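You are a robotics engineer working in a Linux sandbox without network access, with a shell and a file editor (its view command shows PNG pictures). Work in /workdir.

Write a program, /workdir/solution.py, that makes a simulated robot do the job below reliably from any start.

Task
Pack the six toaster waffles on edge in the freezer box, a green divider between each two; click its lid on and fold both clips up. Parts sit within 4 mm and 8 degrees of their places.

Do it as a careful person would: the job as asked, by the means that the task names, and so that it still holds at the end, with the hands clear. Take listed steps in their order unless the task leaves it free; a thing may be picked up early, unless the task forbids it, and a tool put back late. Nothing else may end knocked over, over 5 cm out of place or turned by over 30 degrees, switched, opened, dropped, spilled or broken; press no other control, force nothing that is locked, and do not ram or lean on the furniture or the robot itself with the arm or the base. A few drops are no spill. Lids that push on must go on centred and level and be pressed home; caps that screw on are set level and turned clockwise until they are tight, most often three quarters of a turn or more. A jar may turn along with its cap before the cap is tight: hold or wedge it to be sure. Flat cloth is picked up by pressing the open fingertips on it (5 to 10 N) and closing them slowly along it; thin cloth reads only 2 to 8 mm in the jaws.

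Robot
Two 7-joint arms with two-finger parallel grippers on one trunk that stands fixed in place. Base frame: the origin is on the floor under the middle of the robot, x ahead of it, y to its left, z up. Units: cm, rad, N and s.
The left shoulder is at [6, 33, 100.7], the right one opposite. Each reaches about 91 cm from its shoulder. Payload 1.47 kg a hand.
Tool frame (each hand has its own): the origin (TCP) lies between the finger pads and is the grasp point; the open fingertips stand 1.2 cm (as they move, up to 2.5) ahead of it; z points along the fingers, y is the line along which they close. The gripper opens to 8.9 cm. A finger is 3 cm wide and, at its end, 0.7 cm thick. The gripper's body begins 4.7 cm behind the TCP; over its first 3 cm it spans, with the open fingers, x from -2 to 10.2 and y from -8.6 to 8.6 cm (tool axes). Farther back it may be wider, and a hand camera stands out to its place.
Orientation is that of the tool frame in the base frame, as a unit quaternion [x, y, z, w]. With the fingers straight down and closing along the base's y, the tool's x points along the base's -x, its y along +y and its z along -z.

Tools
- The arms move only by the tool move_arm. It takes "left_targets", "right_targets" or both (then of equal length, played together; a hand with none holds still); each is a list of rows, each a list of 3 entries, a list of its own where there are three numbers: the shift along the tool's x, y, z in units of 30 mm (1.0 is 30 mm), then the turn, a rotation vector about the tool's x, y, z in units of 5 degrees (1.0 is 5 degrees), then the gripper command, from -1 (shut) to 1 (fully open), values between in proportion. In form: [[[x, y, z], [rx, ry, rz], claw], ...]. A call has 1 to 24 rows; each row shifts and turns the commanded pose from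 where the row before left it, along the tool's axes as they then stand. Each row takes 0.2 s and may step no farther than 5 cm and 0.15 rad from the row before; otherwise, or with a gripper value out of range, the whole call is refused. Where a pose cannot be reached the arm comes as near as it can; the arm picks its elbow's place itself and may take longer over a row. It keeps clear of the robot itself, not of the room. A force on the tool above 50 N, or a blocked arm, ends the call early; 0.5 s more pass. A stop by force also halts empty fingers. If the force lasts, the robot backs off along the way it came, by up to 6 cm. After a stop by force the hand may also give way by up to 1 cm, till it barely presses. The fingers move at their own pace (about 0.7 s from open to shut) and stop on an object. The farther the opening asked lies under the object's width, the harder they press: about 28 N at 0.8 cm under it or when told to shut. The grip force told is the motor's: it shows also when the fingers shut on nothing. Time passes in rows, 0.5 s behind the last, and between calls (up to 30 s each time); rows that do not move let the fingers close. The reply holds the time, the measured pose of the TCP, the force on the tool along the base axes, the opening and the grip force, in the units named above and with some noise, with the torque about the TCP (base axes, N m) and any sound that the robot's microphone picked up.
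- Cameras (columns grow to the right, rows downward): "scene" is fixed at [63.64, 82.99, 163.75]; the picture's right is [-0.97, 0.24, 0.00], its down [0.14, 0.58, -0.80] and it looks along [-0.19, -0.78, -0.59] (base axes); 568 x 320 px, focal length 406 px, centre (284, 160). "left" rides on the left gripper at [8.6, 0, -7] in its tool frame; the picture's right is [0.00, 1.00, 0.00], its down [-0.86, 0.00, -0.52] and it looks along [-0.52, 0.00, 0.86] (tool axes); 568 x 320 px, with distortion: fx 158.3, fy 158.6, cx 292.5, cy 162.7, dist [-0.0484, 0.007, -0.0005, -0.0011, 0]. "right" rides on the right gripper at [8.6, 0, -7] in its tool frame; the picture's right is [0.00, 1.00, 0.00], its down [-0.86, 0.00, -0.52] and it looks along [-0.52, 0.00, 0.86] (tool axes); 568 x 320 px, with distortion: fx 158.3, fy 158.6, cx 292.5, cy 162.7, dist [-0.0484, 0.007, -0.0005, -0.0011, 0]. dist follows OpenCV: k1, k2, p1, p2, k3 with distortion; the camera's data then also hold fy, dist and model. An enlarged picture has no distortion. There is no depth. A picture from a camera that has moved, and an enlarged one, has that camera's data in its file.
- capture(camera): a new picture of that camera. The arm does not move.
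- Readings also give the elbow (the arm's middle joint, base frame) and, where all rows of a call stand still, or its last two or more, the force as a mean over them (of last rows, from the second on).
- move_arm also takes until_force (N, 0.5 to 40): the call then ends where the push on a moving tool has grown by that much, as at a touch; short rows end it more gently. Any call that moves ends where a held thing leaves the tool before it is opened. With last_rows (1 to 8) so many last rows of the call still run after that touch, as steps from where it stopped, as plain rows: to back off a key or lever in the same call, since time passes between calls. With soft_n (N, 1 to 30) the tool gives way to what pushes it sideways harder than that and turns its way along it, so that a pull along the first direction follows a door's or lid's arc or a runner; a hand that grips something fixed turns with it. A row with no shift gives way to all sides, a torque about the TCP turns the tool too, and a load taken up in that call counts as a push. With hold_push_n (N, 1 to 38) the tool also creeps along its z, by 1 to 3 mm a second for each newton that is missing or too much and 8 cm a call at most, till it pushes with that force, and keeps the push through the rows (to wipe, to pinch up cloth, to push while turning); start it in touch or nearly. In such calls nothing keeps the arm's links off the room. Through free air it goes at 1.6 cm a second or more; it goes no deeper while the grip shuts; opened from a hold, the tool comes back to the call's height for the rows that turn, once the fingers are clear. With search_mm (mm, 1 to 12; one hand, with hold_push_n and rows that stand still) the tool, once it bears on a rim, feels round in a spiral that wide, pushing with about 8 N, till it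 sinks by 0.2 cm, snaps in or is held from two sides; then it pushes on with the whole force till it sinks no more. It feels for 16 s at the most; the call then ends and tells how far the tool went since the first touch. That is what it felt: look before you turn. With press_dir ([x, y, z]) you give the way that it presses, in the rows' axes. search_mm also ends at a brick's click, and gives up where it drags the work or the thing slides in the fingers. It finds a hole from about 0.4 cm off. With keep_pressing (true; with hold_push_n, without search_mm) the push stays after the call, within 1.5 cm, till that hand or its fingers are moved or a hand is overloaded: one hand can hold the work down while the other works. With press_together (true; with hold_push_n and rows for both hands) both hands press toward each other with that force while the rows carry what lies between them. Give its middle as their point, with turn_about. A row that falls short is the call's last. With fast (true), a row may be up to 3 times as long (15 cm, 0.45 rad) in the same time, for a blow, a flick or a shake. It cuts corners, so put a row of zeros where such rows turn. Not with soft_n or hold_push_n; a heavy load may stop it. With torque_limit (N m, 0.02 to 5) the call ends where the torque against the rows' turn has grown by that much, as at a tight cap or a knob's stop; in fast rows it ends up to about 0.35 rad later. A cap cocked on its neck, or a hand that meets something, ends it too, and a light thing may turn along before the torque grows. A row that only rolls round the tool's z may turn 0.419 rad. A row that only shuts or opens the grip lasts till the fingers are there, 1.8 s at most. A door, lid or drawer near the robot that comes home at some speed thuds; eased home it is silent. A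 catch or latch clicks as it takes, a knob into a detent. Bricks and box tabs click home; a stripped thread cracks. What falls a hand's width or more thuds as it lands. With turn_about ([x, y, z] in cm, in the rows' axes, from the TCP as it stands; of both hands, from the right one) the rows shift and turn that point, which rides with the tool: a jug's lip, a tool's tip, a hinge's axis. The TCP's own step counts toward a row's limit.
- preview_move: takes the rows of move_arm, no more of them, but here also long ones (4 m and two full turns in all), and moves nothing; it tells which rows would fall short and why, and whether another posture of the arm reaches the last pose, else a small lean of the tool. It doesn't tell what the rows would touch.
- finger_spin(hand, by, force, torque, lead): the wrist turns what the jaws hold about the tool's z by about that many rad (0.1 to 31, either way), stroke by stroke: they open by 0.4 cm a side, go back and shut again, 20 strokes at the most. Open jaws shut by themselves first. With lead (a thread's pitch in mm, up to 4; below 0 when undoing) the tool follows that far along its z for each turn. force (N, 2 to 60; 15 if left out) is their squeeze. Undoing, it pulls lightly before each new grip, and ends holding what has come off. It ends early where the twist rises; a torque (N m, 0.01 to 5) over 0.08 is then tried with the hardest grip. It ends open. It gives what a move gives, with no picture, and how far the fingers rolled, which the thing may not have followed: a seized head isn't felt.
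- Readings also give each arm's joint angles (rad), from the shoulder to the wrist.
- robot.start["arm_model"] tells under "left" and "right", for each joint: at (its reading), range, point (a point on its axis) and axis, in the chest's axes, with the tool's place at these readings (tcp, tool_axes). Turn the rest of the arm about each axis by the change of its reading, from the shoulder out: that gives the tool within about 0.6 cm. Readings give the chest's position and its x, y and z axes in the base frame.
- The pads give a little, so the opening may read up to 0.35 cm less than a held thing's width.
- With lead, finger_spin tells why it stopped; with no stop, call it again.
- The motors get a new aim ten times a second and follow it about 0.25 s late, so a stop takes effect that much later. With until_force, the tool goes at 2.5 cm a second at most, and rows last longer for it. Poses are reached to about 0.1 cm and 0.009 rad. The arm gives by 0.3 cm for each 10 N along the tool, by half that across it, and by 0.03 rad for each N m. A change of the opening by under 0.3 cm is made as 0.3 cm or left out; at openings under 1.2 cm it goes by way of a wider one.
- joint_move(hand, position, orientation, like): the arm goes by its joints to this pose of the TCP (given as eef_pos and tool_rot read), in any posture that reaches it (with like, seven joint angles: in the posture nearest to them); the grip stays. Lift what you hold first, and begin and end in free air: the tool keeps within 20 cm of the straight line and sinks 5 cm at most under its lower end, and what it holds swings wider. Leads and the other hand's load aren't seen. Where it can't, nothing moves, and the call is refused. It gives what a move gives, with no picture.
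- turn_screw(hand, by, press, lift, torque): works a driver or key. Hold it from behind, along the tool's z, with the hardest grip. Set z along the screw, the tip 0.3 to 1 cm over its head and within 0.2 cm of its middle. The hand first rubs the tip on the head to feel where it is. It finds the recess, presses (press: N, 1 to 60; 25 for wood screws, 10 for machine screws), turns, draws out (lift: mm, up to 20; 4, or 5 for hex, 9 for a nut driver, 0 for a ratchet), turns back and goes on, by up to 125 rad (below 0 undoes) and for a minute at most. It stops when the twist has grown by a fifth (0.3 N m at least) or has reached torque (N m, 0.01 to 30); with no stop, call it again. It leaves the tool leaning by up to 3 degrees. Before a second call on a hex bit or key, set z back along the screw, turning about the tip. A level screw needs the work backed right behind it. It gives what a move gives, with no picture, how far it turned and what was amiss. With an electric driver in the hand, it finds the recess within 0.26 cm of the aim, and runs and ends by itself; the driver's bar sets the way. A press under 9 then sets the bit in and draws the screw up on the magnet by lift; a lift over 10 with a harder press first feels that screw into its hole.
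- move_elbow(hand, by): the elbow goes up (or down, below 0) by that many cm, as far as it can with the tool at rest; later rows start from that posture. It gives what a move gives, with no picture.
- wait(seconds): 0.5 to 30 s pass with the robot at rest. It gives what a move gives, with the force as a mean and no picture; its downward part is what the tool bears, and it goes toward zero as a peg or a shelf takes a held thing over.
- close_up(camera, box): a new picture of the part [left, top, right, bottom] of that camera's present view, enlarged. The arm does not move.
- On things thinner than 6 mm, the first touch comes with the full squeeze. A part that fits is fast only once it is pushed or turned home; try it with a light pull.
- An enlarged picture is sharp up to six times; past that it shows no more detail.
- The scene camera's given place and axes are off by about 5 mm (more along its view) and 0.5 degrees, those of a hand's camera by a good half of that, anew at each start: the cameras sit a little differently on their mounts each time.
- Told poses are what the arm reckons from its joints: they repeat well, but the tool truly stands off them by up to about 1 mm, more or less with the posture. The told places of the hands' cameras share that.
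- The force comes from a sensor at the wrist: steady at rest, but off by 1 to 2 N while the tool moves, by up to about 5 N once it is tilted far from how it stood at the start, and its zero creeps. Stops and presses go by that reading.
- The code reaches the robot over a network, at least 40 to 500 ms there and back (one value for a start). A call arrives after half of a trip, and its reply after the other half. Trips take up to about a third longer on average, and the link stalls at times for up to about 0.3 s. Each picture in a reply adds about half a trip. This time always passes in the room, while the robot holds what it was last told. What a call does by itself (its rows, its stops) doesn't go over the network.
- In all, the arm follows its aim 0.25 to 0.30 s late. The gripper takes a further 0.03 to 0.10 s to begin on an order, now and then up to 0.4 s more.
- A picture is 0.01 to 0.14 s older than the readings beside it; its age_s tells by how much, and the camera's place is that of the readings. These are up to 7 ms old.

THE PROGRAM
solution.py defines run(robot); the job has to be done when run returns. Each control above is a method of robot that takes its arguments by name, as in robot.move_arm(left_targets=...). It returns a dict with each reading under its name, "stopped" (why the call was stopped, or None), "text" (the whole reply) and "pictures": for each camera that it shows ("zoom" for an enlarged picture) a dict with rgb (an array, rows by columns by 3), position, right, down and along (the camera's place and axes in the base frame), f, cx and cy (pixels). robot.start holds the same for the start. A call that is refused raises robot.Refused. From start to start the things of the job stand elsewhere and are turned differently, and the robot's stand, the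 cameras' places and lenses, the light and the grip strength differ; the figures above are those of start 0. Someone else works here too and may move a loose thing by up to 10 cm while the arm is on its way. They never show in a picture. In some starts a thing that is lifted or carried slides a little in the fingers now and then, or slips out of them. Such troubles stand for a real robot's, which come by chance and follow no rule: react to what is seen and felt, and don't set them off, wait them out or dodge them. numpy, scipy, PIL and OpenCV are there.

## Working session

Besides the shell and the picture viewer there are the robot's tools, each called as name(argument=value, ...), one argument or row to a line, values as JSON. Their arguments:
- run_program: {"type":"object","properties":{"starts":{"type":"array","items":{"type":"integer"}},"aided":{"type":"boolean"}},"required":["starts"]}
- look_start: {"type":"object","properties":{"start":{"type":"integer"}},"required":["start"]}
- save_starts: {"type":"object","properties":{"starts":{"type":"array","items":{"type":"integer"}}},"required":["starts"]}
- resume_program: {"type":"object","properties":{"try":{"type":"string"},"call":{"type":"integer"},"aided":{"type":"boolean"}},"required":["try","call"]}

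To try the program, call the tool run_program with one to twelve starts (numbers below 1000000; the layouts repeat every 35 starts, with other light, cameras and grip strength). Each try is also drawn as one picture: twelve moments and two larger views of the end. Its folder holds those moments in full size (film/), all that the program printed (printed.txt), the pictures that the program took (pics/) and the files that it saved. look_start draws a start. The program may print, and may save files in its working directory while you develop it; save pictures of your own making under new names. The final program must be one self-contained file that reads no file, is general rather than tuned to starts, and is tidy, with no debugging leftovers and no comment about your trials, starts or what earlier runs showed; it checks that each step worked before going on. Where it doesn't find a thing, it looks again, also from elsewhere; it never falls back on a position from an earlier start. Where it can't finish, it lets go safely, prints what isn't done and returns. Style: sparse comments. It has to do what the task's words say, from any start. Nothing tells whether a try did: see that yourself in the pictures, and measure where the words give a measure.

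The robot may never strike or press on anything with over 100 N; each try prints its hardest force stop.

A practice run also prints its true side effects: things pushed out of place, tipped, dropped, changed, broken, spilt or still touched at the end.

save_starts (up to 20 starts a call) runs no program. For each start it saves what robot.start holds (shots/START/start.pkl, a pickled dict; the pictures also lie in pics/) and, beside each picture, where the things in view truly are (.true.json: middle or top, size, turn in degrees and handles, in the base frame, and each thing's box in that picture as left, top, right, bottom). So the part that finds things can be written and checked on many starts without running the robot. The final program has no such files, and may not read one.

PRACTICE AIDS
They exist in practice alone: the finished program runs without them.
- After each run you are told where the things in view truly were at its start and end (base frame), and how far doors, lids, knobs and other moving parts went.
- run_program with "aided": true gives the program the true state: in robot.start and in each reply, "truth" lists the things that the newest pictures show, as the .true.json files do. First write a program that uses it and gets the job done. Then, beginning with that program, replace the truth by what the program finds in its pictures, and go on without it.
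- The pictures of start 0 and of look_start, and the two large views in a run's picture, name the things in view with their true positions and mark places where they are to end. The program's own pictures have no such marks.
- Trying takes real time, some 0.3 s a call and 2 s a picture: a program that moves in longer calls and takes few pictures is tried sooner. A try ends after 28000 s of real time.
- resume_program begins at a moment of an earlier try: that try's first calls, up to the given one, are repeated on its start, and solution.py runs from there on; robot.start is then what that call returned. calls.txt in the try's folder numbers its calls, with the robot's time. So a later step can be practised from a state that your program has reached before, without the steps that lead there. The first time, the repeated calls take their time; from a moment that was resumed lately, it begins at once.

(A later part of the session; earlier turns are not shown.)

View /workdir/v/a.png

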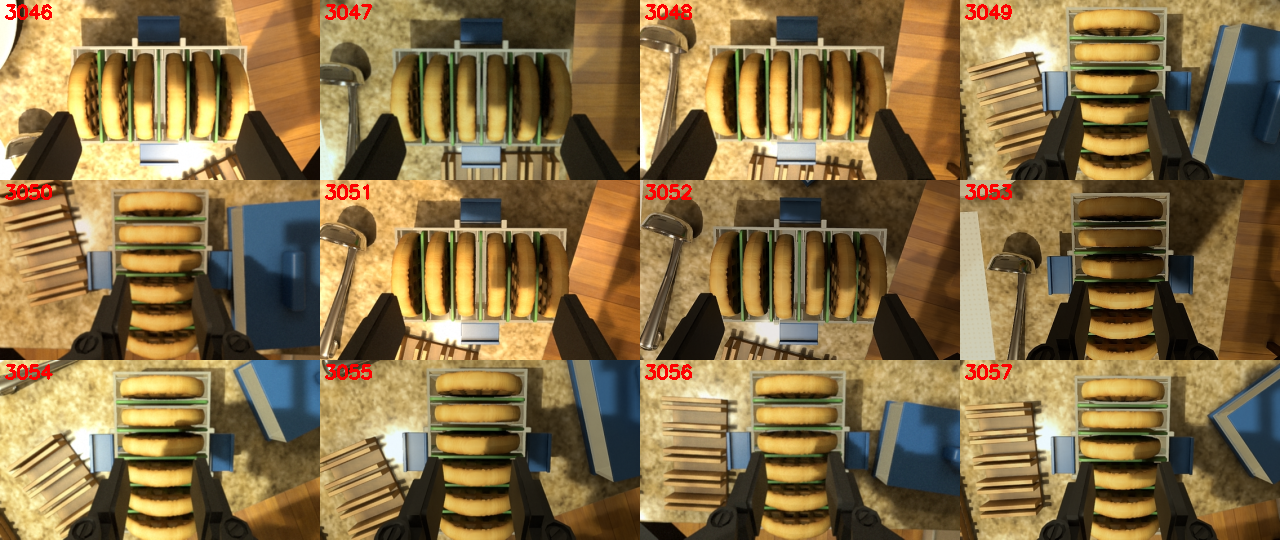

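```bash
cd /workdir && cat dev/packed.py; cat src/30_edges.py src/40_mount.py src/50_arm.py
```

```text
# the picture of the packed box just before the lid is taken, for unaided runs
import sys; sys.path.insert(0,'/workdir/dev')
from data import *
ims=[]
for p in sys.argv[1:]:
  for d in sorted(glob.glob(f'/workdir/runs/{p}*')):
    F=sorted(glob.glob(d+'/pics/*zoom.png'),key=lambda f:int(f.split('/')[-1].split('_')[0]))[-14:]
    f=min(F,key=lambda f:abs(json.load(open(f[:-4]+'.json'))['position'][2]-120.08))
    im=cv2.imread(f)[:,:,::-1]; s=min(240/im.shape[0],320/im.shape[1]); im=cv2.resize(im,None,fx=s,fy=s,interpolation=cv2.INTER_AREA)
    cv2.putText(im,d[-4:],(4,18),0,.6,(255,0,0),2); ims.append(im)
mont(ims,4)


def edge(start, end, out, tone, depth=1.0, spacing=0.5):
    """Rows of: point, outward direction, direction along, tone weights, depth of the thing behind it."""
    along = np.subtract(end, start)
    count = max(2, round(np.linalg.norm(along) / spacing) + 1)
    rest = [*out, *along / np.linalg.norm(along), *tone, depth]
    return np.array([[*point, *rest] for point in np.linspace(start, end, count)])


def mirrored(rows, axis):
    flip = np.ones(rows.shape[1])
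    flip[axis:9:3] = -1
    return np.vstack([rows, rows * flip])


def rectangle(x, y, z, tone, depth=1.0):
    return np.vstack([mirrored(edge((x, 0.4 - y, z), (x, y - 0.4, z), (1, 0, 0), tone, depth, 0.8), 0),
                      mirrored(edge((0.4 - x, y, z), (x - 0.4, y, z), (0, 1, 0), tone, depth, 0.6), 1)])


def beyond(eye, rows):
    return ((eye - rows[:, :3]) * rows[:, 3:6]).sum(1)


def open_fingers(eye):
    return mirrored(np.vstack([edge((-1.5, 4.53, -2.0), (-1.5, 4.53, 0.7), (0, -1, 0), DARK, spacing=0.3),
                               edge((-1.0, 4.55, 1.15), (1.0, 4.55, 1.15), (0, -1, 0), DARK, spacing=0.3),
                               edge((1.35, 4.82, 1.15), (1.35, 5.07, 1.15), (1, 0, 0), DARK, spacing=0.08),
                               edge((1.35, 5.29, 0.1), (1.35, 5.29, 0.8), (0, 1, 0), DARK, spacing=0.15),
                               edge((1.0, 5.77, -2.0), (1.0, 5.77, -0.5), (0, 1, 0), DARK, spacing=0.2)]), 1)


def clip_edges(eye):
    end, top = HINGE_X + CLIP_LEN, HINGE_H + 0.15
    lip = edge((end, 0.3 - CLIP_Y, top + 0.5), (end, CLIP_Y - 0.3, top + 0.5), (1, 0, 0), BLUE)
    side = edge((HINGE_X, CLIP_Y, top), (end - 0.4, CLIP_Y, top), (0, 1, 0), BLUE, spacing=0.3)
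    clips = mirrored(np.vstack([lip, mirrored(side, 1)]), 0)
    clips[beyond(eye, clips) > 0, 2] = top - 0.3
    return clips


def box_edges(eye):
    rim = rectangle(BOX_X, BOX_Y, BOX_H, GREY, WALL / 2)
    rim[beyond(eye, rim) > 0, 2] = 0
    return np.vstack([rim, clip_edges(eye)])


def full_box_edges(eye):
    """Seen from the side, the waffles hide the rim but not the dividers' tops."""
    z = FLOOR + 2 * DIVIDER.z
    tops = [edge((-4.8, y + DIVIDER.y, z), (4.8, y + DIVIDER.y, z), (0, 1, 0), GREEN, DIVIDER.y, 1.2)
            for y in offsets(DIVIDER, PITCH)]
    return np.vstack([mirrored(np.vstack(tops), 1), clip_edges(eye)])


def lid_edges(eye):
    top = rectangle(BOX_X - 0.06, BOX_Y - 0.08, LID_H, BLUE)
    # Seen along a side, the blue rim below merges with the top.
    slant = beyond(eye, top) / (eye[2] - LID_H)
    return top[(slant < -0.07) | (slant > 0.06)]


def part_edges(part):
    def edges(eye):
        rows, middle = [], np.array([part.x, 0, part.z]) - [part.corner, 0, part.corner]
        if part is DIVIDER:
            rows.append(edge((-4.85, part.y, part.z), (4.85, part.y, part.z), (0, 1, 0), part.tone, part.y))
        else:
            arc = [(4.7 * np.sin(a), part.y, 4.7 * np.cos(a)) for a in rad(np.linspace(-60, 60, 20))]
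            rows += [edge(a, b, (0, 1, 0), part.tone, part.y) for a, b in zip(arc[::2], arc[1::2])]
        for side in (-1, 1):
            centre = middle * [side, 0, 1 if side * eye[0] < part.x else -1]
            sight = eye - centre
            angle = np.arctan2(sight[0], sight[2]) + side * np.arccos(min(1, part.corner / np.hypot(*sight[::2])))
            out = np.array([np.sin(angle), 0, np.cos(angle)])
            tip = centre + part.corner * out
            # The end away from the camera is the crisper one, and counts for more.
            spacing = part.y / (15 if side * eye[0] < -3 else 5)
            rows.append(edge(tip, tip + [0, 0.4 * part.y, 0], out, part.tone, spacing=spacing))
        return mirrored(np.vstack(rows), 1)

    return edges


def row_edges(part):
    def edges(eye):
        rows = part_edges(part)(eye)[::2]
        return np.vstack([rows + y * np.eye(rows.shape[1])[1] for y in offsets(part, part.spacing)])

    return edges


def matches(views, model, guess, reach, swing, cell):
    """Level poses near the guess at which the model's edges show, with a score up to 1, the best first."""
    rows = model(guess.inverse()(views[0].pose.p) if len(views) == 1 and reach < 5 else 40 * UP)
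    gap = max(0.2, 1.4 * cell)
    probes = np.stack([rows[:, :3] - rows[:, 3:6] * np.minimum(gap, rows[:, 13:]), rows[:, :3] + rows[:, 3:6] * gap], 1)
    size = np.linalg.norm(probes[..., :2], axis=-1).max()
    cells, margin = int(reach / cell), int(size / cell) + 2
    tones, groups, counts = np.unique(np.float32(rows[:, 9:13]), axis=0, return_inverse=True, return_counts=True)
    keys = list(zip(np.rint(rows[:, 2] / (2 * cell)) * 2 * cell, groups.ravel()))
    images = [cv2.GaussianBlur(view.tones, (5, 5), 0.3 * cell * view.focal[0] / np.linalg.norm(view.pose.p - guess.p))
              for view in views]
    planes = {}
    for z, group in set(keys):
        points = grid(guess.p, cells + margin, cell, guess.p[2] + z)
        layers = [view.sample(points, image) @ tones[group] for view, image in zip(views, images)]
        planes[z, group] = np.float32(np.ma.masked_invalid(layers).mean(0).filled(np.nan))
    width = 2 * cells + 1
    yaws, scores = guess.yaw + np.linspace(-swing, swing, 2 * int(np.ceil(swing * size / (1.6 * cell))) + 1), []
    for yaw in yaws:
        total, in_sight = np.zeros((2, len(tones), width, width), np.float32)
        for key, pair in zip(keys, np.rint(level((0, 0, 0), yaw)(probes) / cell).astype(int) + margin):
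            contrast = np.subtract(*[planes[key][y:y + width, x:x + width] for x, y, _ in pair])
            seen = np.isfinite(contrast)
            total[key[1]] += np.where(seen, np.clip(contrast, -0.5, 1), 0)
            in_sight[key[1]] += seen
        means = np.maximum(total, 0) / np.maximum(in_sight, (0.55 if len(views) == 1 else 0.9) * counts[:, None, None])
        scores.append(means.prod(0) ** (1 / len(tones)))
    places = grid(guess.p, cells, cell, guess.p[2]).reshape(-1, 3)
    yaws, scores = yaws[np.argmax(scores, 0).ravel()], np.max(scores, 0).ravel()
    while True:
        best = scores.argmax()
        pose = level(places[best], yaws[best])
        yield pose, float(scores[best])
        scores[(abs(pose.inverse()(places)) < [9, 2.4, 1]).all(1)] = 0


def search(views, model, guess, reach, swing=np.pi / 2, cell=0.4):
    return next(matches(views, model, guess, reach, swing, cell))


def trace(view, rows, pose, width):
    """Which rows have an edge in the picture within the width, and where, in the thing's frame."""
    steps = np.linspace(-1.3 * width, 1.3 * width, 53)
    across = rows[:, None, :3] + steps[:, None] * rows[:, None, 3:6]
    tones = np.mean([view.sample(pose(across + side * rows[:, None, 6:9])) for side in (-0.05, 0, 0.05)], 0)
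    profile = np.einsum("nsk,nk->ns", tones, rows[:, 9:13])
    fall = -np.nan_to_num(gaussian_filter1d(profile, 2, axis=1, order=1, truncate=2.5))
    peak = (fall * np.exp(-0.5 * (steps / width) ** 2))[:, 6:-6].argmax(1) + 6
    index = np.arange(len(rows))
    before, at, after = (fall[index, peak + k] for k in (-1, 0, 1))
    fine = np.clip((after - before) / np.maximum(2 * (2 * at - before - after), 1e-9), -1, 1)
    found = (profile[index, peak - 6] - profile[index, peak + 6] > 0.22) & (at >= np.maximum(before, after))
    return found, rows[:, :3] + (steps[peak] + fine * (steps[1] - steps[0]))[:, None] * rows[:, 3:6]


def edge_misses(rows, eye, rays):
    normals = np.cross(rays, rows[:, 6:9])
    return ((rows[:, :3] - eye) * normals).sum(1) / np.linalg.norm(normals, axis=1)


def fit(view, model, pose, play, widths=(0.45, 0.22)):
    """Move the pose, about as freely as play allows per axis, onto the picture's edges.

    Returns it with the share of the edges in sight that agree with it.
    """
    def moved(x):
        return pose * Pose(x[:3] * play[:3], turn(x[3:] * play[3:]))

    def misses(x):
        back = moved(x).inverse()
        return np.concatenate([edge_misses(rows[found], back(view.pose.p), rays @ back.r.T)] + 16 * [0.01 * x])

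    x = np.zeros(6)
    for width in widths:
        rows = model(moved(x).inverse()(view.pose.p))
        found, points = trace(view, rows, moved(x), width)
        rays = moved(x)(points[found]) - view.pose.p
        x = least_squares(misses, x, loss="cauchy", f_scale=width / 4).x
    in_sight = np.isfinite(view.sample(moved(x)(rows[None, :, :3]))[0, :, 0]).sum()
    return moved(x), (abs(misses(x)[:found.sum()]) < 0.11).sum() / max(in_sight, 0.3 * len(rows))


def pinpoint(view, model, guess, least, widths=(0.45, 0.22)):
    """The exact pose of a thing that stands near the guess, or None if it is not there."""
    for _ in range(3):
        pose, score = search([view], model, guess, 1.6, 0.14, 0.15)
        if agree(pose, guess, 1) and score > least:
            return fit(view, model, pose, LYING, widths)[0]
        guess = pose
    return None


def counter_matches(views):
    """Rays of two views each that meet in one speck of the counter."""
    centre = np.mean([view.pose([0, 0, 28]) for view in views], 0)
    sift, cells, cell = cv2.SIFT_create(2500, contrastThreshold=0.012, enable_precise_upscale=True), 280, 0.1
    spots = []
    for view in views:
        grey = view.sample(grid(centre, cells, cell, COUNTER), cv2.cvtColor(view.rgb, cv2.COLOR_RGB2GRAY))
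        keys, codes = sift.detectAndCompute(grey, None)
        places = np.array([[*((np.array(key.pt) - cells) * cell + centre[:2]), COUNTER] for key in keys])
        if len(keys) > 10:
            spots.append((view, places, codes))
    pairs = []
    for (one, places, codes), (two, others, other_codes) in itertools.combinations(spots, 2):
        matches = cv2.BFMatcher(cv2.NORM_L2, True).match(codes, other_codes)
        a, b = places[[m.queryIdx for m in matches]], others[[m.trainIdx for m in matches]]
        near = np.flatnonzero((np.linalg.norm(a - b, axis=1) < 1.8) & [m.distance < 260 for m in matches])
        near = near[::len(near) // 150 + 1]
        pairs.append([(view.told, view.pose.inverse()(points[near])) for view, points in ((one, a), (two, b))])
    return pairs


def mount_error(views, tools):
    """How the camera sits on the hand: the counter has to lie still, the open fingers where they belong."""
    pairs = counter_matches(views)
    fingers, rays = [], []
    for view, tool in zip(views, tools):
        seen = fit(view, open_fingers, tool, (0.5, 0.5, 0.5, 0, 0, 0), (0.9, 0.5, 0.3))[0]
        rows = open_fingers(None)
        found, points = trace(view, rows, seen, 0.25)
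        fingers.append(rows[found])
        rays.append((seen(points[found]) - view.pose.p) @ view.pose.r)
    fingers, rays, camera = np.vstack(fingers), np.vstack(rays), tools[0].inverse() * views[0].told

    def landing(eye, directions):
        directions = directions @ eye.r.T
        return eye.p[:2] + directions[:, :2] * (COUNTER - eye.p[2]) / directions[:, 2:]

    def misses(x):
        mount = Pose(x[:3], turn(x[3:] / 50))
        eye = camera * mount
        gaps = [np.subtract(*[landing(told * mount, part) for told, part in pair]).ravel() for pair in pairs]
        return np.concatenate(gaps + 12 * [edge_misses(fingers, eye.p, rays @ eye.r.T)] + 50 * [0.04 * x])

    x = np.zeros(6)
    for scale in (0.3, 0.1, 0.05):
        x = least_squares(misses, x, loss="cauchy", f_scale=scale).x
    return Pose(x[:3], turn(x[3:] / 50))


class Arm:
    def __init__(self, robot, side, readings):
        self.robot, self.side, self.readings = robot, side, readings
        model = robot.start["arm_model"][side]
        self.shoulder = np.add(readings["chest position"], model["point"][0])
        self.wrist_sign = -np.sign(np.dot(model["axis"][6], model["tool_axes"][2]))
        self.aim, self.jaw = self.pose, FULL_OPEN
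        self.lens = View(robot.start["pictures"][side])
        self.lens.pose = self.pose.inverse() * self.lens.pose
        self.mount = None
        self.load = []

    def read(self, name):
        return np.array(self.readings[f"{self.side}_{name}"], float)

    @property
    def pose(self):
        return Pose(self.read("eef_pos"), Rotation.from_quat(self.read("tool_rot")).as_matrix())

    def toward(self, pose):
        return bearing(pose.p - self.shoulder)

    def twist(self, pose):
        return abs(wrap(hand_heading(pose.r) - self.toward(pose)))

    def slack(self, *poses):
        """How much farther the arm could stretch at the worst of these poses."""
        spans = []
        for pose in poses:
            wrist = (pose([0, 0, -WRIST_BACK]) - self.shoulder) @ pose.r
            spans.append(np.hypot(wrist[2], np.hypot(*wrist[:2]) - WRIST_SIDE))
        return ARM_LENGTH - max(spans)

    def within(self, pose):
        """The pose, drawn toward the shoulder till the arm can reach it."""
        for _ in range(200):
            if self.slack(pose) > 0.6:
                break
            pose = pose + (self.shoulder - pose.p) * [0.004, 0.004, 0]
        return pose

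    def between(self, start, goal, step):
        """Poses from start to goal, turning the way that the wrist joint has room for."""
        swing = wrap(hand_heading(goal.r) - hand_heading(start.r))
        if abs(swing) > 0.5:
            wrist = (self.wrist_sign * self.read("joint angles")[6]
                     + wrap(hand_heading(start.r) - hand_heading(self.aim.r))
                     - wrap(self.toward(goal) - self.toward(self.aim)))
            swing = wrap(wrist + swing) - wrist
        rest = turn_vector((turn(swing * UP) @ start.r).T @ goal.r)
        turning = (abs(swing) + np.linalg.norm(rest)) / min(0.138 + step / 500, step / 8)
        count = int(max(np.linalg.norm(goal.p - start.p) / step, turning)) + 1
        return [Pose(start.p + t * (goal.p - start.p), turn(t * swing * UP) @ start.r @ turn(t * rest))
                for t in np.arange(1, count + 1) / count]

    def through(self, goals, step):
        return [pose for start, goal in zip([self.aim, *goals], goals) for pose in self.between(start, goal, step)]

    def rows(self, poses):
        claw = float(np.clip(2 * self.jaw / FULL_OPEN - 1, -1, 1))
        steps = [a.inverse() * b for a, b in zip([self.aim] + poses, poses)]
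        return [[(s.p / 3).tolist(), (turn_vector(s.r) / rad(5)).tolist(), claw] for s in steps]

    def move(self, *goals, jaw=None, step=4.0, pressing=False, **options):
        """Go through the goals. Returns whether a touch, felt with until_force, ended the move."""
        if jaw is not None:
            self.jaw = jaw
        poses = self.through([self.within(pose) for pose in self.through(goals, step)], 4.9)
        for k in range(0, len(poses), 24):
            stopped = drive({self: poses[k:k + 24]}, **options)
            if stopped and "as much as was asked" in stopped:
                return True
            if stopped:
                raise (Slip if "left the tool" in stopped else Setback)(stopped)
            miss = self.aim.inverse() * self.pose
            if pressing:
                continue
            if np.linalg.norm(miss.p) > 0.5 or np.linalg.norm(turn_vector(miss.r)) > 0.04:
                self.aim = self.pose
                raise Setback(f"the {self.side} arm fell short")
            self.aim *= Pose(0.3 * miss.p, turn(0.3 * turn_vector(miss.r)))
        return False

    def travel(self, goal, height=COUNTER + 16.5, jaw=None):
        """Up to the height, across and down to the goal."""
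        self.move(*[pose.at_height(height) for pose in (self.aim, goal) if pose.p[2] < height], goal, jaw=jaw)

    def is_wound_up(self):
        """Whether the elbow has swung aside or the upper arm has rolled over."""
        elbow = level(self.shoulder, self.toward(self.pose)).inverse()(self.read("elbow"))
        return abs(elbow[1]) > 10 or abs(self.read("joint angles")[2]) > 1.3

    def park(self):
        pose = Pose(self.shoulder + [27, 12 * np.sign(self.shoulder[1]), 20], hand_frame(0))
        with suppress(Setback):
            self.travel(pose, COUNTER + 18)
        if self.is_wound_up() and self.pose.p[2] > COUNTER + 17:
            with suppress(self.robot.Refused):
                self.readings.update(self.robot.joint_move(
                    hand=self.side, position=pose.p.tolist(), like=EASY_POSTURE,
                    orientation=Rotation.from_matrix(pose.r).as_quat().tolist()))
                self.aim = self.pose

    def grip(self, width):
        for _ in range(3):
            self.move(self.aim, jaw=width, pressing=True)
            if abs(self.read("opening") - width) < 0.3 or self.read("grip_force") > 2:
                break
        return float(self.read("opening"))

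    def view(self, picture, hidden=()):
        return View(picture, self.mount, [*map(self.pose, hand_shape(self.read("opening"))), *hidden])

    def look(self, points=None, hidden=()):
        """A new picture, enlarged round these points if some are given."""
        if points is None:
            return self.view(self.robot.capture(camera=self.side)["pictures"][self.side], hidden)
        pixels = self.lens.project(self.pose.inverse()(points))
        size = np.array(self.lens.rgb.shape[1::-1])
        low = np.clip(pixels.min(0), 0, size - 40)
        frame = [int(v) for v in (*low, *np.clip(pixels.max(0), low + 40, size))]
        return self.view(self.robot.close_up(camera=self.side, box=frame)["pictures"]["zoom"], hidden)

    def look_at(self, spot, distance=27.0, swing=0, lean=23, hidden=()):
        """Look down on the spot, leaning as much more as its distance needs."""
        for lean in range(lean, 66, 6):
            r = hand_frame(self.toward(spot) + rad(swing), rad(lean))
            pose = Pose(spot.at_height(COUNTER + 4).p - r @ (CAMERA_AT + distance * CAMERA_AXIS), r)
            if self.slack(pose) > 1:
                break
        self.travel(pose.at_height(max(pose.p[2], COUNTER + (23 if self.load else 18))))
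        return self.look(hidden=[*hidden, *map(self.pose, self.load)])

    def survey(self, spot, hidden=()):
        """Views from above the middle and both ends of a thing."""
        if not self.load:
            self.jaw = FULL_OPEN
        spot += turn(self.toward(spot) * UP) @ [-4, 0, 0]
        return [self.look_at(spot * Pose([0, y, 0]), 29, hidden=hidden) for y in (-8, 0, 8)]

    def calibrate(self, spot):
        views, tools = [], []
        spot = level(self.shoulder, self.toward(spot)) * Pose([min(apart(spot, Pose(self.shoulder)), 50), 0, 0])
        self.travel(self.aim, jaw=FULL_OPEN)
        for stance in ((24, 75, 25), (24, 0, 0), (34, 0, 46), (24, -75, 25)):
            views.append(self.look_at(spot, *stance))
            tools.append(self.pose)
        self.mount = mount_error([View(view.picture) for view in views], tools)


def drive(paths, **options):
    """One call that leads each of these arms through its poses. Returns why it was stopped, if it was."""
    first = next(iter(paths))
    reply = first.robot.move_arm(**{arm.side + "_targets": arm.rows(poses) for arm, poses in paths.items()}, **options)
    first.readings.update(reply, sounds=first.readings["sounds"] + str(reply.get("heard") or ""))
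    for arm, poses in paths.items():
        arm.aim = arm.pose if reply["stopped"] else poses[-1]
    return reply["stopped"]
```

```bash
cd /workdir && cat src/60_job.py | head -330
```

```text
def part_hold(part, lean):
    """The tool's pose on a part that it takes from above by its faces."""
    r = hand_frame(0, rad(lean))
    # Leaning far over a divider, the gripper's body would reach down to the waffles behind it.
    depth = np.interp(lean, (25, 35, 45), (2.6, 1.9, 0.85)) if part is DIVIDER else 2.1 - 1.25 * r[0, 2]
    return Pose([0.9 * r[0, 2], 0, part.z - depth] - 2.45 * r[:, 2], r)


def askew(tilt, x, z):
    return Pose([x, 0, z], turn([0, -rad(tilt), 0]))


def lid_hold(heading, lean, width):
    """The tool's pose on the lid's handle, with the fingertips just clear of its top."""
    r = hand_frame(heading, rad(lean))
    lowest = turn(heading * UP) @ [-FINGER_HALF * max(0, 1 - lean / 45), 0, LID_H + 0.25]
    return Pose(lowest - r @ [-FINGER_HALF, 0, tips_ahead(width)], r)


class Pusher:
    """A way for one shut hand to fold the clip on the +x side of a box pose."""

    def __init__(self, arm, side, inward, first_lean, last_lean, roll):
        self.arm, self.side, self.inward, self.leans, self.roll = arm, side, inward, (first_lean, last_lean), roll
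        self.tip = np.array([FINGER_HALF if inward else -FINGER_HALF, 0, 2.45])
        self.above, self.shut = self.at(10, 7), self.at(6.4, 6.9, 1)
        self.possible = arm.twist(self.shut) < 2.2 and arm.slack(self.above, self.shut) > 1.2
        strain = last_lean - 35 if inward else first_lean + 5 * max(last_lean, 0)
        self.effort = strain + abs(roll) + 25 * arm.twist(self.shut)
        self.forearm = np.linspace(arm.shoulder, self.shut([0, 0, -WRIST_BACK]), 12)[:, :2]

    def at(self, x, z, progress=0.0):
        r = hand_frame(np.pi * self.inward, rad(np.interp(progress, (0, 1), self.leans)), rad(self.roll))
        return self.side * Pose([x, 0, z] - r @ self.tip, r)

    def fingertip(self):
        return self.side.inverse()(self.arm.pose(self.tip))

    def sees_clip_open(self):
        # With the camera on the outer side, the fingers hide the clip till the hand has risen.
        self.arm.move(self.at(10, 7 if self.inward else 15, 1))
        view = self.arm.look(self.side(block((5, 10), (-4, 4), (3, 8))))
        patch = self.side(block((7.9, 8.3), np.linspace(-1.8, 1.8, 7), [HINGE_H + 0.2]))
        return (view.sample(patch[None]) @ BLUE > 0.25).mean() > 0.3


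def clip_plan(arms, box):
    """The easiest pair of pushers for the two clips, with the arms well apart."""
    def ways(arm, side):
        leans = ((0, 0, 0), (0, 10, 0), (0, 20, 0), (0, 20, 4), (1, 35, 35), (1, 45, 45), (1, 55, 55))
        rolls = (0, 15, -15, 25, -25, 35, -35, 45, -45)
        pushers = [Pusher(arm, side, inward, first, last - 12 * (abs(roll) > 25 and not inward), roll)
                   for (inward, first, last), roll in itertools.product(leans, rolls)]
        return [pusher for pusher in pushers if pusher.possible]

    def effort(pair):
        gap = min(np.linalg.norm(a.forearm - b.forearm[-1], axis=1).min() for a, b in (pair, pair[::-1]))
        return pair[0].effort + pair[1].effort + 12 * max(0, 26 - gap)

    pairs = [pair for side in (box, box * HALF_TURN)
             for pair in itertools.product(ways(arms[0], side), ways(arms[1], side * HALF_TURN))]
    if not pairs:
        raise Stuck("the clips are out of reach")
    return min(pairs, key=effort)


class Job:
    def __init__(self, robot):
        self.robot, self.readings = robot, dict(robot.start, sounds="")
        self.arms = [Arm(robot, side, self.readings) for side in ("left", "right")]
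        self.arm = self.box = self.lid = self.way_back = None
        self.stands, self.misses = {}, []

    def use(self, arm):
        if arm is not self.arm:
            self.arms[arm is self.arms[0]].park()
            self.arm = arm
        if arm.mount is None and self.box:
            arm.calibrate(self.next_to(self.box))
        if arm.is_wound_up():
            arm.park()

    def next_to(self, pose):
        """The neighbouring place in the row of things that begins with the lid."""
        return pose + (pose.p - self.lid.p) * [1, 1, 0] * 15 / apart(pose, self.lid)

    def locate(self, name, model, guess, least, hidden=()):
        """Look for a thing at the guess, then round about it."""
        ring = [guess + 22 * turn(angle * UP)[:, 0] for angle in self.arm.toward(guess) + rad([180, 90, 0, -90])]
        for spot in [guess, *ring]:
            for _ in range(3):
                views = self.arm.survey(spot, hidden)
                found, score = search(views, model, search(views, model, spot, 24)[0], 8, 0.12, 0.2)
                if score > least and agree(found, spot, 3):
                    return found.facing(guess.yaw)
                spot = found
        raise Stuck(f"the {name} cannot be found")

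    def locate_box(self):
        return self.locate("box", box_edges, self.box, 0.4, [self.lid(LID_BULK)])

    def get_bearings(self):
        views = [View(self.robot.start["pictures"]["scene"])]
        views += [arm.view(self.robot.start["pictures"][arm.side]) for arm in self.arms]
        hint = search(views, lid_edges, Pose([60, 0, COUNTER]), 60, cell=0.6)[0]
        self.arms.sort(key=lambda arm: apart(hint, Pose(arm.shoulder)))
        for aside, arm in itertools.product((0.45, 1.3), self.arms):
            self.use(arm)
            spot = Pose([55, aside * arm.shoulder[1], COUNTER])
            view = arm.look_at(spot, 34, lean=40)
            self.lid, lid_score = search([view], lid_edges, spot, 46)
            view.hide([self.lid(LID_BULK)])
            box, box_score = search([view], box_edges, spot, 46)
            if box_score > 0.4 and lid_score > 0.6:
                break
        else:
            raise Stuck("the box and its lid cannot be found")
        self.arms.sort(key=lambda arm: apart(self.lid, Pose(arm.shoulder)))
        self.box = box.facing(self.arms[0].toward(box))
        self.use(self.arms[0])
        self.box = self.locate_box()

    def find_stand(self, part):
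        guess = self.next_to(self.stands.get(DIVIDER, self.box)).at_height(COUNTER + part.stand)
        self.stands[part] = self.locate(f"{part.name}s", row_edges(part), guess, 0.35, [self.box(BOX_BULK)])
        return [self.stands[part] * Pose([0, y, 0]) for y in offsets(part, part.spacing)]

    def take_stock(self, part, count):
        """Where the parts that are still to be packed stand now."""
        for x, y in ((0, 0), (0, 8), (0, -8), (-7, 0), (7, 0)):
            spot = self.stands[part] * Pose([x, y, 0])
            found = matches(self.arm.survey(spot, [self.box(BOX_BULK)]), part_edges(part), spot, 21, 0.6, 0.2)
            found = [pose for pose, score in itertools.islice(found, count + 3) if score > 0.3]
            if len(found) >= count:
                return sorted(found, key=lambda pose: sum(apart(pose, miss) < 1.5 for miss in self.misses))[:count]
        raise Stuck(f"only {len(found)} of the {count} {part.name}s still to be packed stand ready")

    def slot(self, part, y):
        return self.box * Pose([0, y, FLOOR + part.z])

    def next_transfer(self, part, stock, free):
        """Share the parts out among the free places so that all can be reached, and choose the next."""
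        def easiest(y, item):
            slot, ways = self.slot(part, y), [(1e3, None, None, item)]
            for arm, lean, turned in itertools.product(self.arms, (15, 25, 35, 45), (0, 1)):
                hold, source = part_hold(part, lean), item.facing(slot.yaw + turned * np.pi)
                above = (source + 4.5 * UP, slot + ENTRY * UP)
                if arm.twist(source * hold) < 2.3 and arm.slack(*[pose * hold for pose in above]) > 1:
                    spread = (apart(source, shoulder) - apart(slot, shoulder)) ** 2 / 1000
                    effort = lean + 15 * arm.twist(source * hold) + 8 * turned + 50 * (arm is self.arms[1])
                    ways.append((effort - spread, arm, hold, source))
            return min(ways, key=lambda way: way[0])

        shoulder = Pose(self.arms[0].shoulder)
        ways = [[easiest(y, item) for item in stock] for y in free]
        pairs = zip(*linear_sum_assignment([[way[0] for way in row] for row in ways]))
        pairs = [(ways[i][j][1] is self.arms[0], apart(stock[j], shoulder), i, j) for i, j in pairs if ways[i][j][1]]
        if not pairs:
            raise Stuck(f"no {part.name} stands within reach, and {len(free)} more are needed")
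        i, j = min(pairs)[2:]
        del stock[j]
        return (*ways[i][j][1:], free[i])

    def look_closely(self, part, pose):
        return self.arm.look(pose(block((-6, 6), (-5, 5), (-part.z, part.z))))

    def sight_part(self, part, pose):
        return pinpoint(self.look_closely(part, pose), part_edges(part), pose, 0.55, PART_PASSES)

    def approach_box(self, stance):
        """Bring the tool to this pose over the box, wherever that stands now. Returns a picture from there."""
        for _ in range(4):
            self.arm.travel(self.box * stance, COUNTER + stance.p[2])
            view = self.arm.look(self.box(BOX_SIGHT))
            expected, found = self.box, pinpoint(view, box_edges, self.box, 0.4)
            self.box = found or self.locate_box()
            if found and agree(found, expected, 0.8):
                return view
        raise Stuck("the box cannot be made out")

    def take_up(self, pose, corners):
        """Note that the hand has gripped the thing at this pose. Returns the tool's pose on it."""
        hold = pose.inverse() * self.arm.pose
        self.way_back, self.arm.load = self.arm.aim, [hold.inverse()(corners)]
        return hold

    def pick(self, part, item, hold):
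        """Grip the part where it stands. Returns the tool's pose on it."""
        arm = self.arm
        for _ in range(3):
            arm.travel(item * hold + 4.5 * UP, jaw=part.jaw)
            expected, item = item, self.sight_part(part, item)
            if not item:
                self.misses.append(expected)
                raise Setback(f"a {part.name} is not where it was")
            if agree(item, expected):
                break
        return self.grasp(part, item, hold)

    def grasp(self, part, item, hold):
        arm = self.arm
        if arm.move(item * hold + 3.2 * UP, item * hold, until_force=4):
            raise Setback(f"the fingers met something beside a {part.name}")
        if arm.grip(part.squeeze) < part.y:
            raise Setback(f"the fingers missed a {part.name}")
        taken = self.take_up(item, bulk(part))
        arm.move(arm.aim + 3.5 * UP, step=1)
        return Pose(taken.p * [1, 0, 1], hold.r)

    def carry(self, part, hold, y):
        """Bring the part over its place. Returns the tool's pose on it as seen there."""
        view = self.approach_box(hold + [0, y, part.clear + part.z])
        if self.arm.slack(self.slot(part, y) * hold + ENTRY * UP) < 0.4:
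            raise Setback(f"the {part.name}'s place is out of reach with this grip")
        play = np.array([part is DIVIDER, 1, 0, 0, 0, 0])
        seen, share = fit(view, part_edges(part), self.arm.pose * hold.inverse(), play, PART_PASSES)
        return seen.inverse() * self.arm.pose if share > 0.5 else hold

    def lead_in(self, hold, slot):
        """Dip the divider's near corner into its slot, slide it up to the wall, then swing the far one down."""
        def cornered(x, height, tilt):
            corner = Pose([-DIVIDER.x, 0, -DIVIDER.z])
            return slot * corner * askew(tilt, x, BOX_H - FLOOR + height) * corner.inverse() * hold

        arm, depth = self.arm, -0.6
        arm.move(cornered(0.45, 2, 7))
        if arm.move(cornered(0.45, depth, 7), step=0.25, until_force=3):
            depth += arm.pose.p[2] - cornered(0.45, depth, 7).p[2] + 0.6
            arm.move(cornered(0.45, depth, 7))
        swing = [cornered(-0.06, depth, 7)] * 2 + [cornered(-0.06, depth, 0), cornered(-0.03, depth - 0.6, 0)]
        return not arm.move(*swing, step=0.2, until_force=5)

    def insert(self, part, hold, y):
        """Lower the part into its place, far enough to be let go."""
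        for nudge in NUDGES:
            hold = self.carry(part, hold, y)
            slot = self.slot(part, y) * Pose([*nudge, 0])
            if part is WAFFLE:
                self.arm.move(slot * hold + ENTRY * UP)
            elif not self.lead_in(hold, slot):
                continue
            self.arm.move(slot * hold + 0.1 * UP, step=1, until_force=4)
            if self.arm.pose.p[2] - (slot * hold).p[2] < 3:
                return
        raise Setback(f"a {part.name} would not go in")

    def put_back(self, jaw):
        """Set what the hand holds down where it was taken."""
        self.arm.travel(self.way_back + 8 * UP, self.way_back.p[2] + 11.5)
        for aside in (0, 0.2, -0.2, 0.4, -0.4, 0):
            place = self.way_back * Pose([0, aside, 0])
            self.arm.move(place + 3 * UP, place, step=1, until_force=4)
            if self.arm.pose.p[2] - place.p[2] < 1.4:
                break
        self.let_go(jaw)

    def let_go(self, jaw):
        self.way_back, self.arm.load = None, []
        self.arm.grip(jaw)
        self.arm.move(self.arm.aim + 4.5 * UP, step=2)

    def is_seated(self, part, hold, y):
        slot = self.slot(part, y)
        above = slot * hold + 4.5 * UP
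        self.arm.travel(above, above.p[2] + min(apart(above, self.arm.aim), 4))
        crown = self.look_closely(part, slot).sample(slot(grid((1, 0), 7, 0.08, part.z)))
        return np.nan_to_num(crown @ part.tone).mean(1).max() > part.tint

    def askew_lie(self, slot, free):
        """The tilt and pose of a divider that has fallen into the box at this slot but is not seated, if one has."""
        packed = [self.slot(DIVIDER, y)(bulk(DIVIDER) * [1, 2, 1]) for y in offsets(DIVIDER, PITCH) if y not in free]
        views, points, lies = self.arm.survey(slot, packed), grid((0, 8.6), 28, 0.25, 0)[:38, :, [0, 2, 1]], []
        for aside in np.linspace(-1.8, 1.8, 19):
            greens = [view.sample(slot(points + [0, aside, 0])) @ GREEN for view in views]
            green = np.nan_to_num(np.clip(greens, 0, 1) - 0.6).mean(0)
            for lie in ((0, 0, 0), *ASKEW):
                inside = green[(abs(askew(*lie).inverse()(points)) < [DIVIDER.x, 1, DIVIDER.z]).all(-1)]
                lies.append((inside.sum() / np.sqrt(inside.size), aside, lie))
        score, aside, lie = max(lies)
        if score < 1.5 or (lie[0] == 0 and abs(aside) < 0.5):
            return None
        return lie[0], slot * Pose([0, aside, 0]) * askew(*lie)

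    def retrieve(self, slot, home, free):
        """Take a divider that has fallen askew into the box back to its holder. Returns whether there was one."""
        for attempt in range(7):
            lie = self.askew_lie(slot, free)
            if not lie:
                return attempt > 0
            tilt, pose = lie
            hold, goal = part_hold(DIVIDER, np.clip(33, 5 - tilt, 65 - tilt)), home.facing(slot.yaw)
            if tilt == 90:
                # The hand cannot turn it level in one go, so it is first stood on a corner.
                hold, goal = hold + [3.9, 0, 0], slot * askew(*ASKEW[1])
            if self.arm.slack(pose * hold + 3 * UP, goal * hold + 3 * UP) < 0.6:
                break
            try:
                self.arm.travel(pose * hold + 8 * UP, jaw=DIVIDER.jaw)
                self.grasp(DIVIDER, pose, hold)
                self.way_back = goal * hold + 0.4 * UP
                self.put_back(DIVIDER.release)
            except Setback as setback:
                self.recover(setback, DIVIDER.release)
        raise Stuck("a divider lies askew in the box")

    def transfer(self, part, stock, free):
        """Move the next part into the box. Returns the places that this has filled."""
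        arm, hold, item, y = self.next_transfer(part, stock, free)
        try:
            self.use(arm)
            self.insert(part, self.pick(part, item, hold), y)
            self.let_go(part.release)
            if self.is_seated(part, hold, y):
                return [y]
            print(f"Trying again: a {part.name} did not reach its place")
        except Setback as setback:
            self.recover(setback, part.release)
        slot = self.slot(part, y)
        if apart(arm.pose, slot) > 7 or (part is DIVIDER and self.retrieve(slot, item, free)):
            return []
        # A waffle that slips on its way may drop into any free place.
        return [place for place in (free if part is WAFFLE else [y]) if self.is_seated(part, hold, place)]

    def pack(self, part):
        self.use(self.arms[0])
        stock, free = self.find_stand(part), offsets(part, PITCH)
        for _ in range(part.count + 8):
            if len(stock) < len(free):
```

```bash
cd /workdir; [ -d dev/src_v42 ] || cp -r src dev/src_v42; sed -n 330,520p src/60_job.py; cat dev/plain.py dev/t_cast.py dev/env.py dev/mk.sh
```

```text
            if len(stock) < len(free):
                stock = self.take_stock(part, len(free))
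            filled = self.transfer(part, stock, free)
            free = [y for y in free if y not in filled]
            if not free:
                return
        raise Stuck(f"{len(free)} {part.name}s would not go in")

    def recover(self, setback, jaw):
        """Free the hand after a setback."""
        for _ in range(3):
            print("Trying again:", setback)
            try:
                if self.way_back and not isinstance(setback, Slip):
                    return self.put_back(jaw)
                return self.let_go(max(jaw, self.arm.jaw))
            except Setback as another:
                setback = another
                self.arm.park()
        raise Stuck(str(setback))

    def lid_way(self):
        """The easiest grip on the handle that reaches both the lid and the box."""
        arm, ways = self.arm, []
        for lean, quarter, box in itertools.product(range(10, 61, 10), range(4), (self.box, self.box * HALF_TURN)):
            width = 2 * (HANDLE_X if quarter % 2 else HANDLE_Y)
            hold = lid_hold(quarter * np.pi / 2, lean, width)
            if arm.slack(self.lid * hold + 3 * UP, box * hold + 11 * UP) > 1:
                twist = arm.twist(box * hold) + arm.twist(self.lid * hold)
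                ways.append((lean + 4.6 * width + 10 * twist, hold, width, box))
        if not ways:
            raise Stuck("the lid is out of reach")
        return min(ways, key=lambda way: way[0])[1:]

    def sight_lid(self, pose):
        return pinpoint(self.arm.look(pose(LID_BULK * [1.25, 1.15, 1])), lid_edges, pose, 0.55)

    def pick_lid(self, hold, width):
        arm = self.arm
        arm.travel(self.lid * hold + 3 * UP, jaw=min(width + 2.4, FULL_OPEN))
        lid = self.sight_lid(self.lid)
        if not lid:
            raise Setback("the lid is not where it was")
        if arm.move(lid * hold + 2.6 * UP, lid * hold, until_force=4):
            raise Setback("the fingers met something beside the handle")
        if abs(arm.grip(width - 1.2) - width) > 0.6:
            raise Setback("the fingers missed the handle")
        self.lid = self.sight_lid(lid) or lid
        return self.take_up(self.lid, LID_BULK)

    def lid_is_home(self):
        return self.readings["sounds"].rfind("snap") > self.readings["sounds"].rfind("pop")

    def press_lid(self):
        arm, rest = self.arm, self.arm.aim
        while not self.lid_is_home() and arm.read("force")[2] < 38 and rest.p[2] - arm.aim.p[2] < 6:
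            arm.move(arm.aim + -0.35 * UP, step=0.2, pressing=True)
        arm.move(arm.pose, pressing=True)
        return self.lid_is_home()

    def set_lid_on(self, hold):
        arm, height = self.arm, (self.box * hold).p[2] + 12
        beside = self.box.facing(arm.toward(self.box)) * Pose([-15, 0, 0])
        arm.travel((beside.facing(self.box.yaw) * hold).at_height(height), height)
        box = pinpoint(arm.look(self.box(BOX_SIGHT), map(arm.pose, arm.load)), full_box_edges, self.box, 0.4)
        if not (box and agree(box, self.box, 0.8)):
            raise Setback("the box is not where it was")
        arm.travel((self.box * hold).at_height(height), height)
        for x, y in ((0, 0), (0, 0), (0.25, 0), (-0.25, 0), (0, 0.25), (0, -0.25)):
            held = arm.pose * hold.inverse()
            seen, share = fit(arm.look(held(LID_BULK * [1.25, 1.15, 1])), lid_edges, held, HANGING, (1.2, 0.5, 0.22))
            if share > 0.4 and np.linalg.norm(seen(LID_BULK) - held(LID_BULK), axis=1).max() > 0.6:
                hold = seen.inverse() * arm.pose
            goal = self.box * Pose([x, y, LID_SEAT]) * hold
            arm.move(goal + 4.8 * UP)
            if not arm.move(goal + 0.8 * UP, step=1, until_force=4):
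                arm.move(goal + -0.6 * UP, step=0.2, until_force=4)
            if arm.pose.p[2] - goal.p[2] < 0.6 and self.press_lid():
                return True
            arm.move(goal + 4.8 * UP, step=1)
        return False

    def close_lid(self):
        self.use(self.arms[0])
        for attempt in range(5):
            if attempt:
                self.lid = self.locate("lid", lid_edges, self.lid, 0.65)
            hold, width, self.box = self.lid_way()
            jaw = min(width + 2.4, FULL_OPEN)
            expected, self.arm.jaw = self.box, jaw
            if apart(self.lid, self.box) > 5:
                self.approach_box(Pose(19 * UP, hand_frame(hand_heading(hold.r), rad(25))))
            if not agree(self.box, expected, 1):
                continue
            try:
                if self.set_lid_on(self.pick_lid(hold, width)):
                    self.let_go(jaw)
                    return
                self.put_back(jaw)
            except Setback as setback:
                if isinstance(setback, Slip):
                    fallen = self.arm.pose * hold.inverse()
                    self.lid = level(fallen.p, fallen.yaw).at_height(COUNTER + LID_SEAT * (apart(fallen, self.box) < 5))
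                self.recover(setback, jaw)
        raise Stuck("the lid would not click on")

    def locate_closed_box(self):
        lid = self.box + LID_SEAT * UP
        self.lid = self.sight_lid(lid) or self.locate("closed box", lid_edges, lid, 0.65)
        self.box = self.lid.at_height(COUNTER)

    def press_lid_again(self):
        handle = self.lid * self.lid_way()[0]
        self.arm.travel(handle + 4 * UP, COUNTER + 20, jaw=0)
        if self.arm.move(handle, step=0.3, until_force=4):
            self.press_lid()
        self.arm.move(handle + 4 * UP)

    def fold(self, plan):
        """Swing both clips up at once, so that the box cannot slide away from either hand."""
        paths = {}
        for pusher in plan:
            pusher.arm.travel(pusher.above + 7 * UP, COUNTER + 18, jaw=0)
            pusher.arm.move(pusher.above, pusher.at(9.7, 4.2), until_force=4)
            if pusher.fingertip()[2] > 7:
                raise Setback("a hand met something above its clip")
            low = np.clip(pusher.fingertip()[2] + 0.05, 4.2, 4.9)
            paths[pusher.arm] = [pusher.at(x, low + (6.8 - low) * rise, rise) for x, rise in FOLD]
        stopped = drive(paths)
        if stopped:
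            raise Setback(stopped)

    def squeeze(self, plan):
        """Press both clips home at once, so that each hand backs the other. Returns whether both took."""
        rests = [pusher.arm.aim for pusher in plan]
        for _ in range(30):
            drive({p.arm: [p.arm.aim + (0.4 * (rest.p[2] - p.arm.pose.p[2]) * UP - 0.13 * p.side.r[:, 0])]
                   for p, rest in zip(plan, rests)})
            force = max(np.linalg.norm(p.arm.read("force")) for p in plan)
            clicks = self.readings["sounds"].count("click")
            if clicks >= 2 or force > 40 or not self.lid_is_home():
                break
        # Two clicks at once sound as one; then the width between the fingertips tells.
        shut = clicks >= 2 or (clicks == 1 and sum(p.fingertip()[0] for p in plan) + 0.016 * force < SHUT_WIDTH)
        drive({p.arm: [Pose((p.arm.aim.p + rest.p) / 2, rest.r), rest, rest + 3 * p.side.r[:, 0]]
               for p, rest in zip(plan, rests)})
        return shut and not any(pusher.sees_clip_open() for pusher in plan)

    def shut_clips(self):
        for _ in range(3):
            self.locate_closed_box()
            if not self.lid_is_home():
                self.press_lid_again()
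            plan, shut = clip_plan(self.arms, self.box), False
            try:
                self.fold(plan)
                shut = self.squeeze(plan)
            except Setback as setback:
                print("Trying again:", setback)
            self.arms[1].park()
            self.arm.travel(self.arm.aim.at_height(COUNTER + 18))
            self.arm.look_at(self.box, 31)
            if shut and self.lid_is_home():
                return
        raise Stuck("the clips would not catch")

    def withdraw(self):
        if self.way_back:
            with suppress(Setback):
                self.put_back(min(self.arm.read("opening") + 1, FULL_OPEN))
        for arm in self.arms[::-1]:
            arm.park()


def run(robot):
    job = Job(robot)
    steps = [("finding the box", job.get_bearings), ("packing the dividers", lambda: job.pack(DIVIDER)),
             ("packing the waffles", lambda: job.pack(WAFFLE)), ("clicking the lid on", job.close_lid),
             ("folding the clips up", job.shut_clips)]
    try:
        while steps:
            steps[0][1]()
            del steps[0]
        print("Done: the box is packed, its lid is on and both clips are up.")
    except (Setback, Stuck, robot.Refused, ValueError, cv2.error) as trouble:
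        print(f"Stopped: {trouble}. Not done: {', '.join(name for name, _ in steps)}.")
    job.withdraw()
exec(open('/workdir/dev/env.py').read())
CAM=Pose([8.6,0,-7],Rotation.from_matrix(np.column_stack([[0,1,0],[-.855,0,-.52],[-.52,0,.855]])).as_matrix())
class Plain:
    """Pictures of a run without logs, by call number."""
    def __init__(s,name):
        d=f'/workdir/runs/{name}'; C=[int(l.split()[0]) for l in open(d+'/calls.txt') if l.split()[-1] in('capture','close_up')]
        F=[f for f in sorted(glob.glob(d+'/pics/*.png'),key=lambda f:int(f.split('/')[-1].split('_')[0])) if '/000_' not in f]
        s.f=dict(zip(C,F)); s.calls=C; V=[View(pic(s.f[c])) for c in C[1:5]]
        s.mount=mount_error(V,[v.told*CAM.inverse() for v in V])
    def view(s,c):
        p=pic(s.f[c]); T=View(p).told*CAM.inverse()
        return View(p,s.mount,[] if 'zoom' in s.f[c] else [T(x) for x in hand_shape(8.87)])
exec(open('/workdir/dev/env.py').read())
import re
from multiprocessing import Pool
cv2.setNumThreads(1)
def logs(v): return np.dstack([np.log(cv2.GaussianBlur(v.rgb.astype(np.float32),(0,0),.7)+8),np.zeros(v.rgb.shape[:2],np.float32)])
def col(v,pts):
    c=v.sample(pts,logs(v)).reshape(-1,4); return np.nanmedian(np.stack([c[:,1]-c[:,0],c[:,2]-c[:,0]],1),0)
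def one(d):
    F=[f for f in sorted(glob.glob(d+'/pics/*.png'),key=lambda f:int(f.split('/')[-1].split('_')[0])) if '/000_' not in f]
    V=[View(pic(f)) for f in F[1:5]]; centre=np.mean([v.pose([0,0,28]) for v in V],0)
    counter=np.mean([col(v,grid(centre,40,.5,COUNTER)) for v in V],0)
    v=View(pic([f for f in F if 'zoom' in f][1])); a=v.pose.r[:,2]
    spot=Pose(v.pose.p+a*(COUNTER+5-v.pose.p[2])/a[2]).at_height(COUNTER)
    box,s=search([v],box_edges,spot,8); box=box.facing(bearing(-v.pose.r[:,1]))
    floor=col(v,box(grid((0,0),6,.5,.4))); wall=col(v,box(block([5.2],np.linspace(-8,8,30),(3,5))[None]))
    return d[-13:],counter,floor,wall,s
with Pool(6) as p: R=p.map(one,[d for k in('020','021','022','026','027','029','030','034') for d in sorted(glob.glob(f'/workdir/runs/{k}*'))])
pickle.dump(R,open('/workdir/dev/cast.pkl','wb'))
R.sort(key=lambda r:-r[2][0])
for r in R[:10]+R[10::12]+R[-2:]: print(*r[:4],'%.2f'%r[4])
A=np.array([[*r[1],*r[2]] for r in R]); print(len(A),'mean',A.mean(0).round(3)*100,'sd',A.std(0)*100,'floor-counter sd',(A[:,2:]-A[:,:2]).std(0)*100, 'gold sd',(2*A[:,0]-A[:,1]).std())
import sys,time,warnings; sys.path.insert(0,'/workdir/dev')
from data import *
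for f in sorted(glob.glob('/workdir/src/[1-4]*.py')): exec(compile(open(f).read(),f,'exec'))
MF='/workdir/dev/%s.pkl'%os.environ.get('M','mounts')
MOUNTS=pickle.load(open(MF,'rb')) if os.path.exists(MF) else {}
def true(e,name): return [level(np.add(t['centre'],[0,0,.1]),rad(t['yaw'])) for t in e['truth'] if t['name']==name]
def mount(r,side):
    if (r.name,side) not in MOUNTS:
        N=r.notes('calib',side=side)
        if not N: return None
        N=r.notes('overview',side=side)[:1]+N
        m=mount_error([View(r.pic(e)) for e in N],[Pose(e['p'],e['r']) for e in N])
        MOUNTS[r.name,side]=(m.p,m.r); pickle.dump(MOUNTS,open(MF,'wb'))
    return Pose(*MOUNTS[r.name,side])
def view(r,e):
    T=Pose(e['p'],e['r']); return View(r.pic(e),Pose(*e['mount']) if 'mount' in e else mount(r,e['side']),[T(s) for s in hand_shape(e['opening'])])
def draw(v,model,pose,S=1,width=.25):
    im=cv2.resize((255*(v.rgb/255)**.7).astype(np.uint8),None,fx=S,fy=S,interpolation=cv2.INTER_CUBIC)
    rows=model(pose.inverse()(v.pose.p)); f,p=trace(v,rows,pose,width)
    for pts,c in((rows[:,:3],(255,0,0)),(p[f],(0,255,255))):
        for q in (v.project(pose(pts))+.5)*S-.5: cv2.circle(im,tuple(np.clip(np.round(q),-99,9999).astype(int)),1,c,-1)
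    return im
#!/bin/sh
# dev/mk.sh [extra.py]: dev build with Spy; dev/mk.sh final: the plain program
cd /workdir
if [ "$1" = final ]; then cat src/*.py > solution.py; else cat src/*.py dev/spy.py dev/hooks.py $1 > solution.py; fi
python -m py_compile solution.py && wc -l solution.py
```

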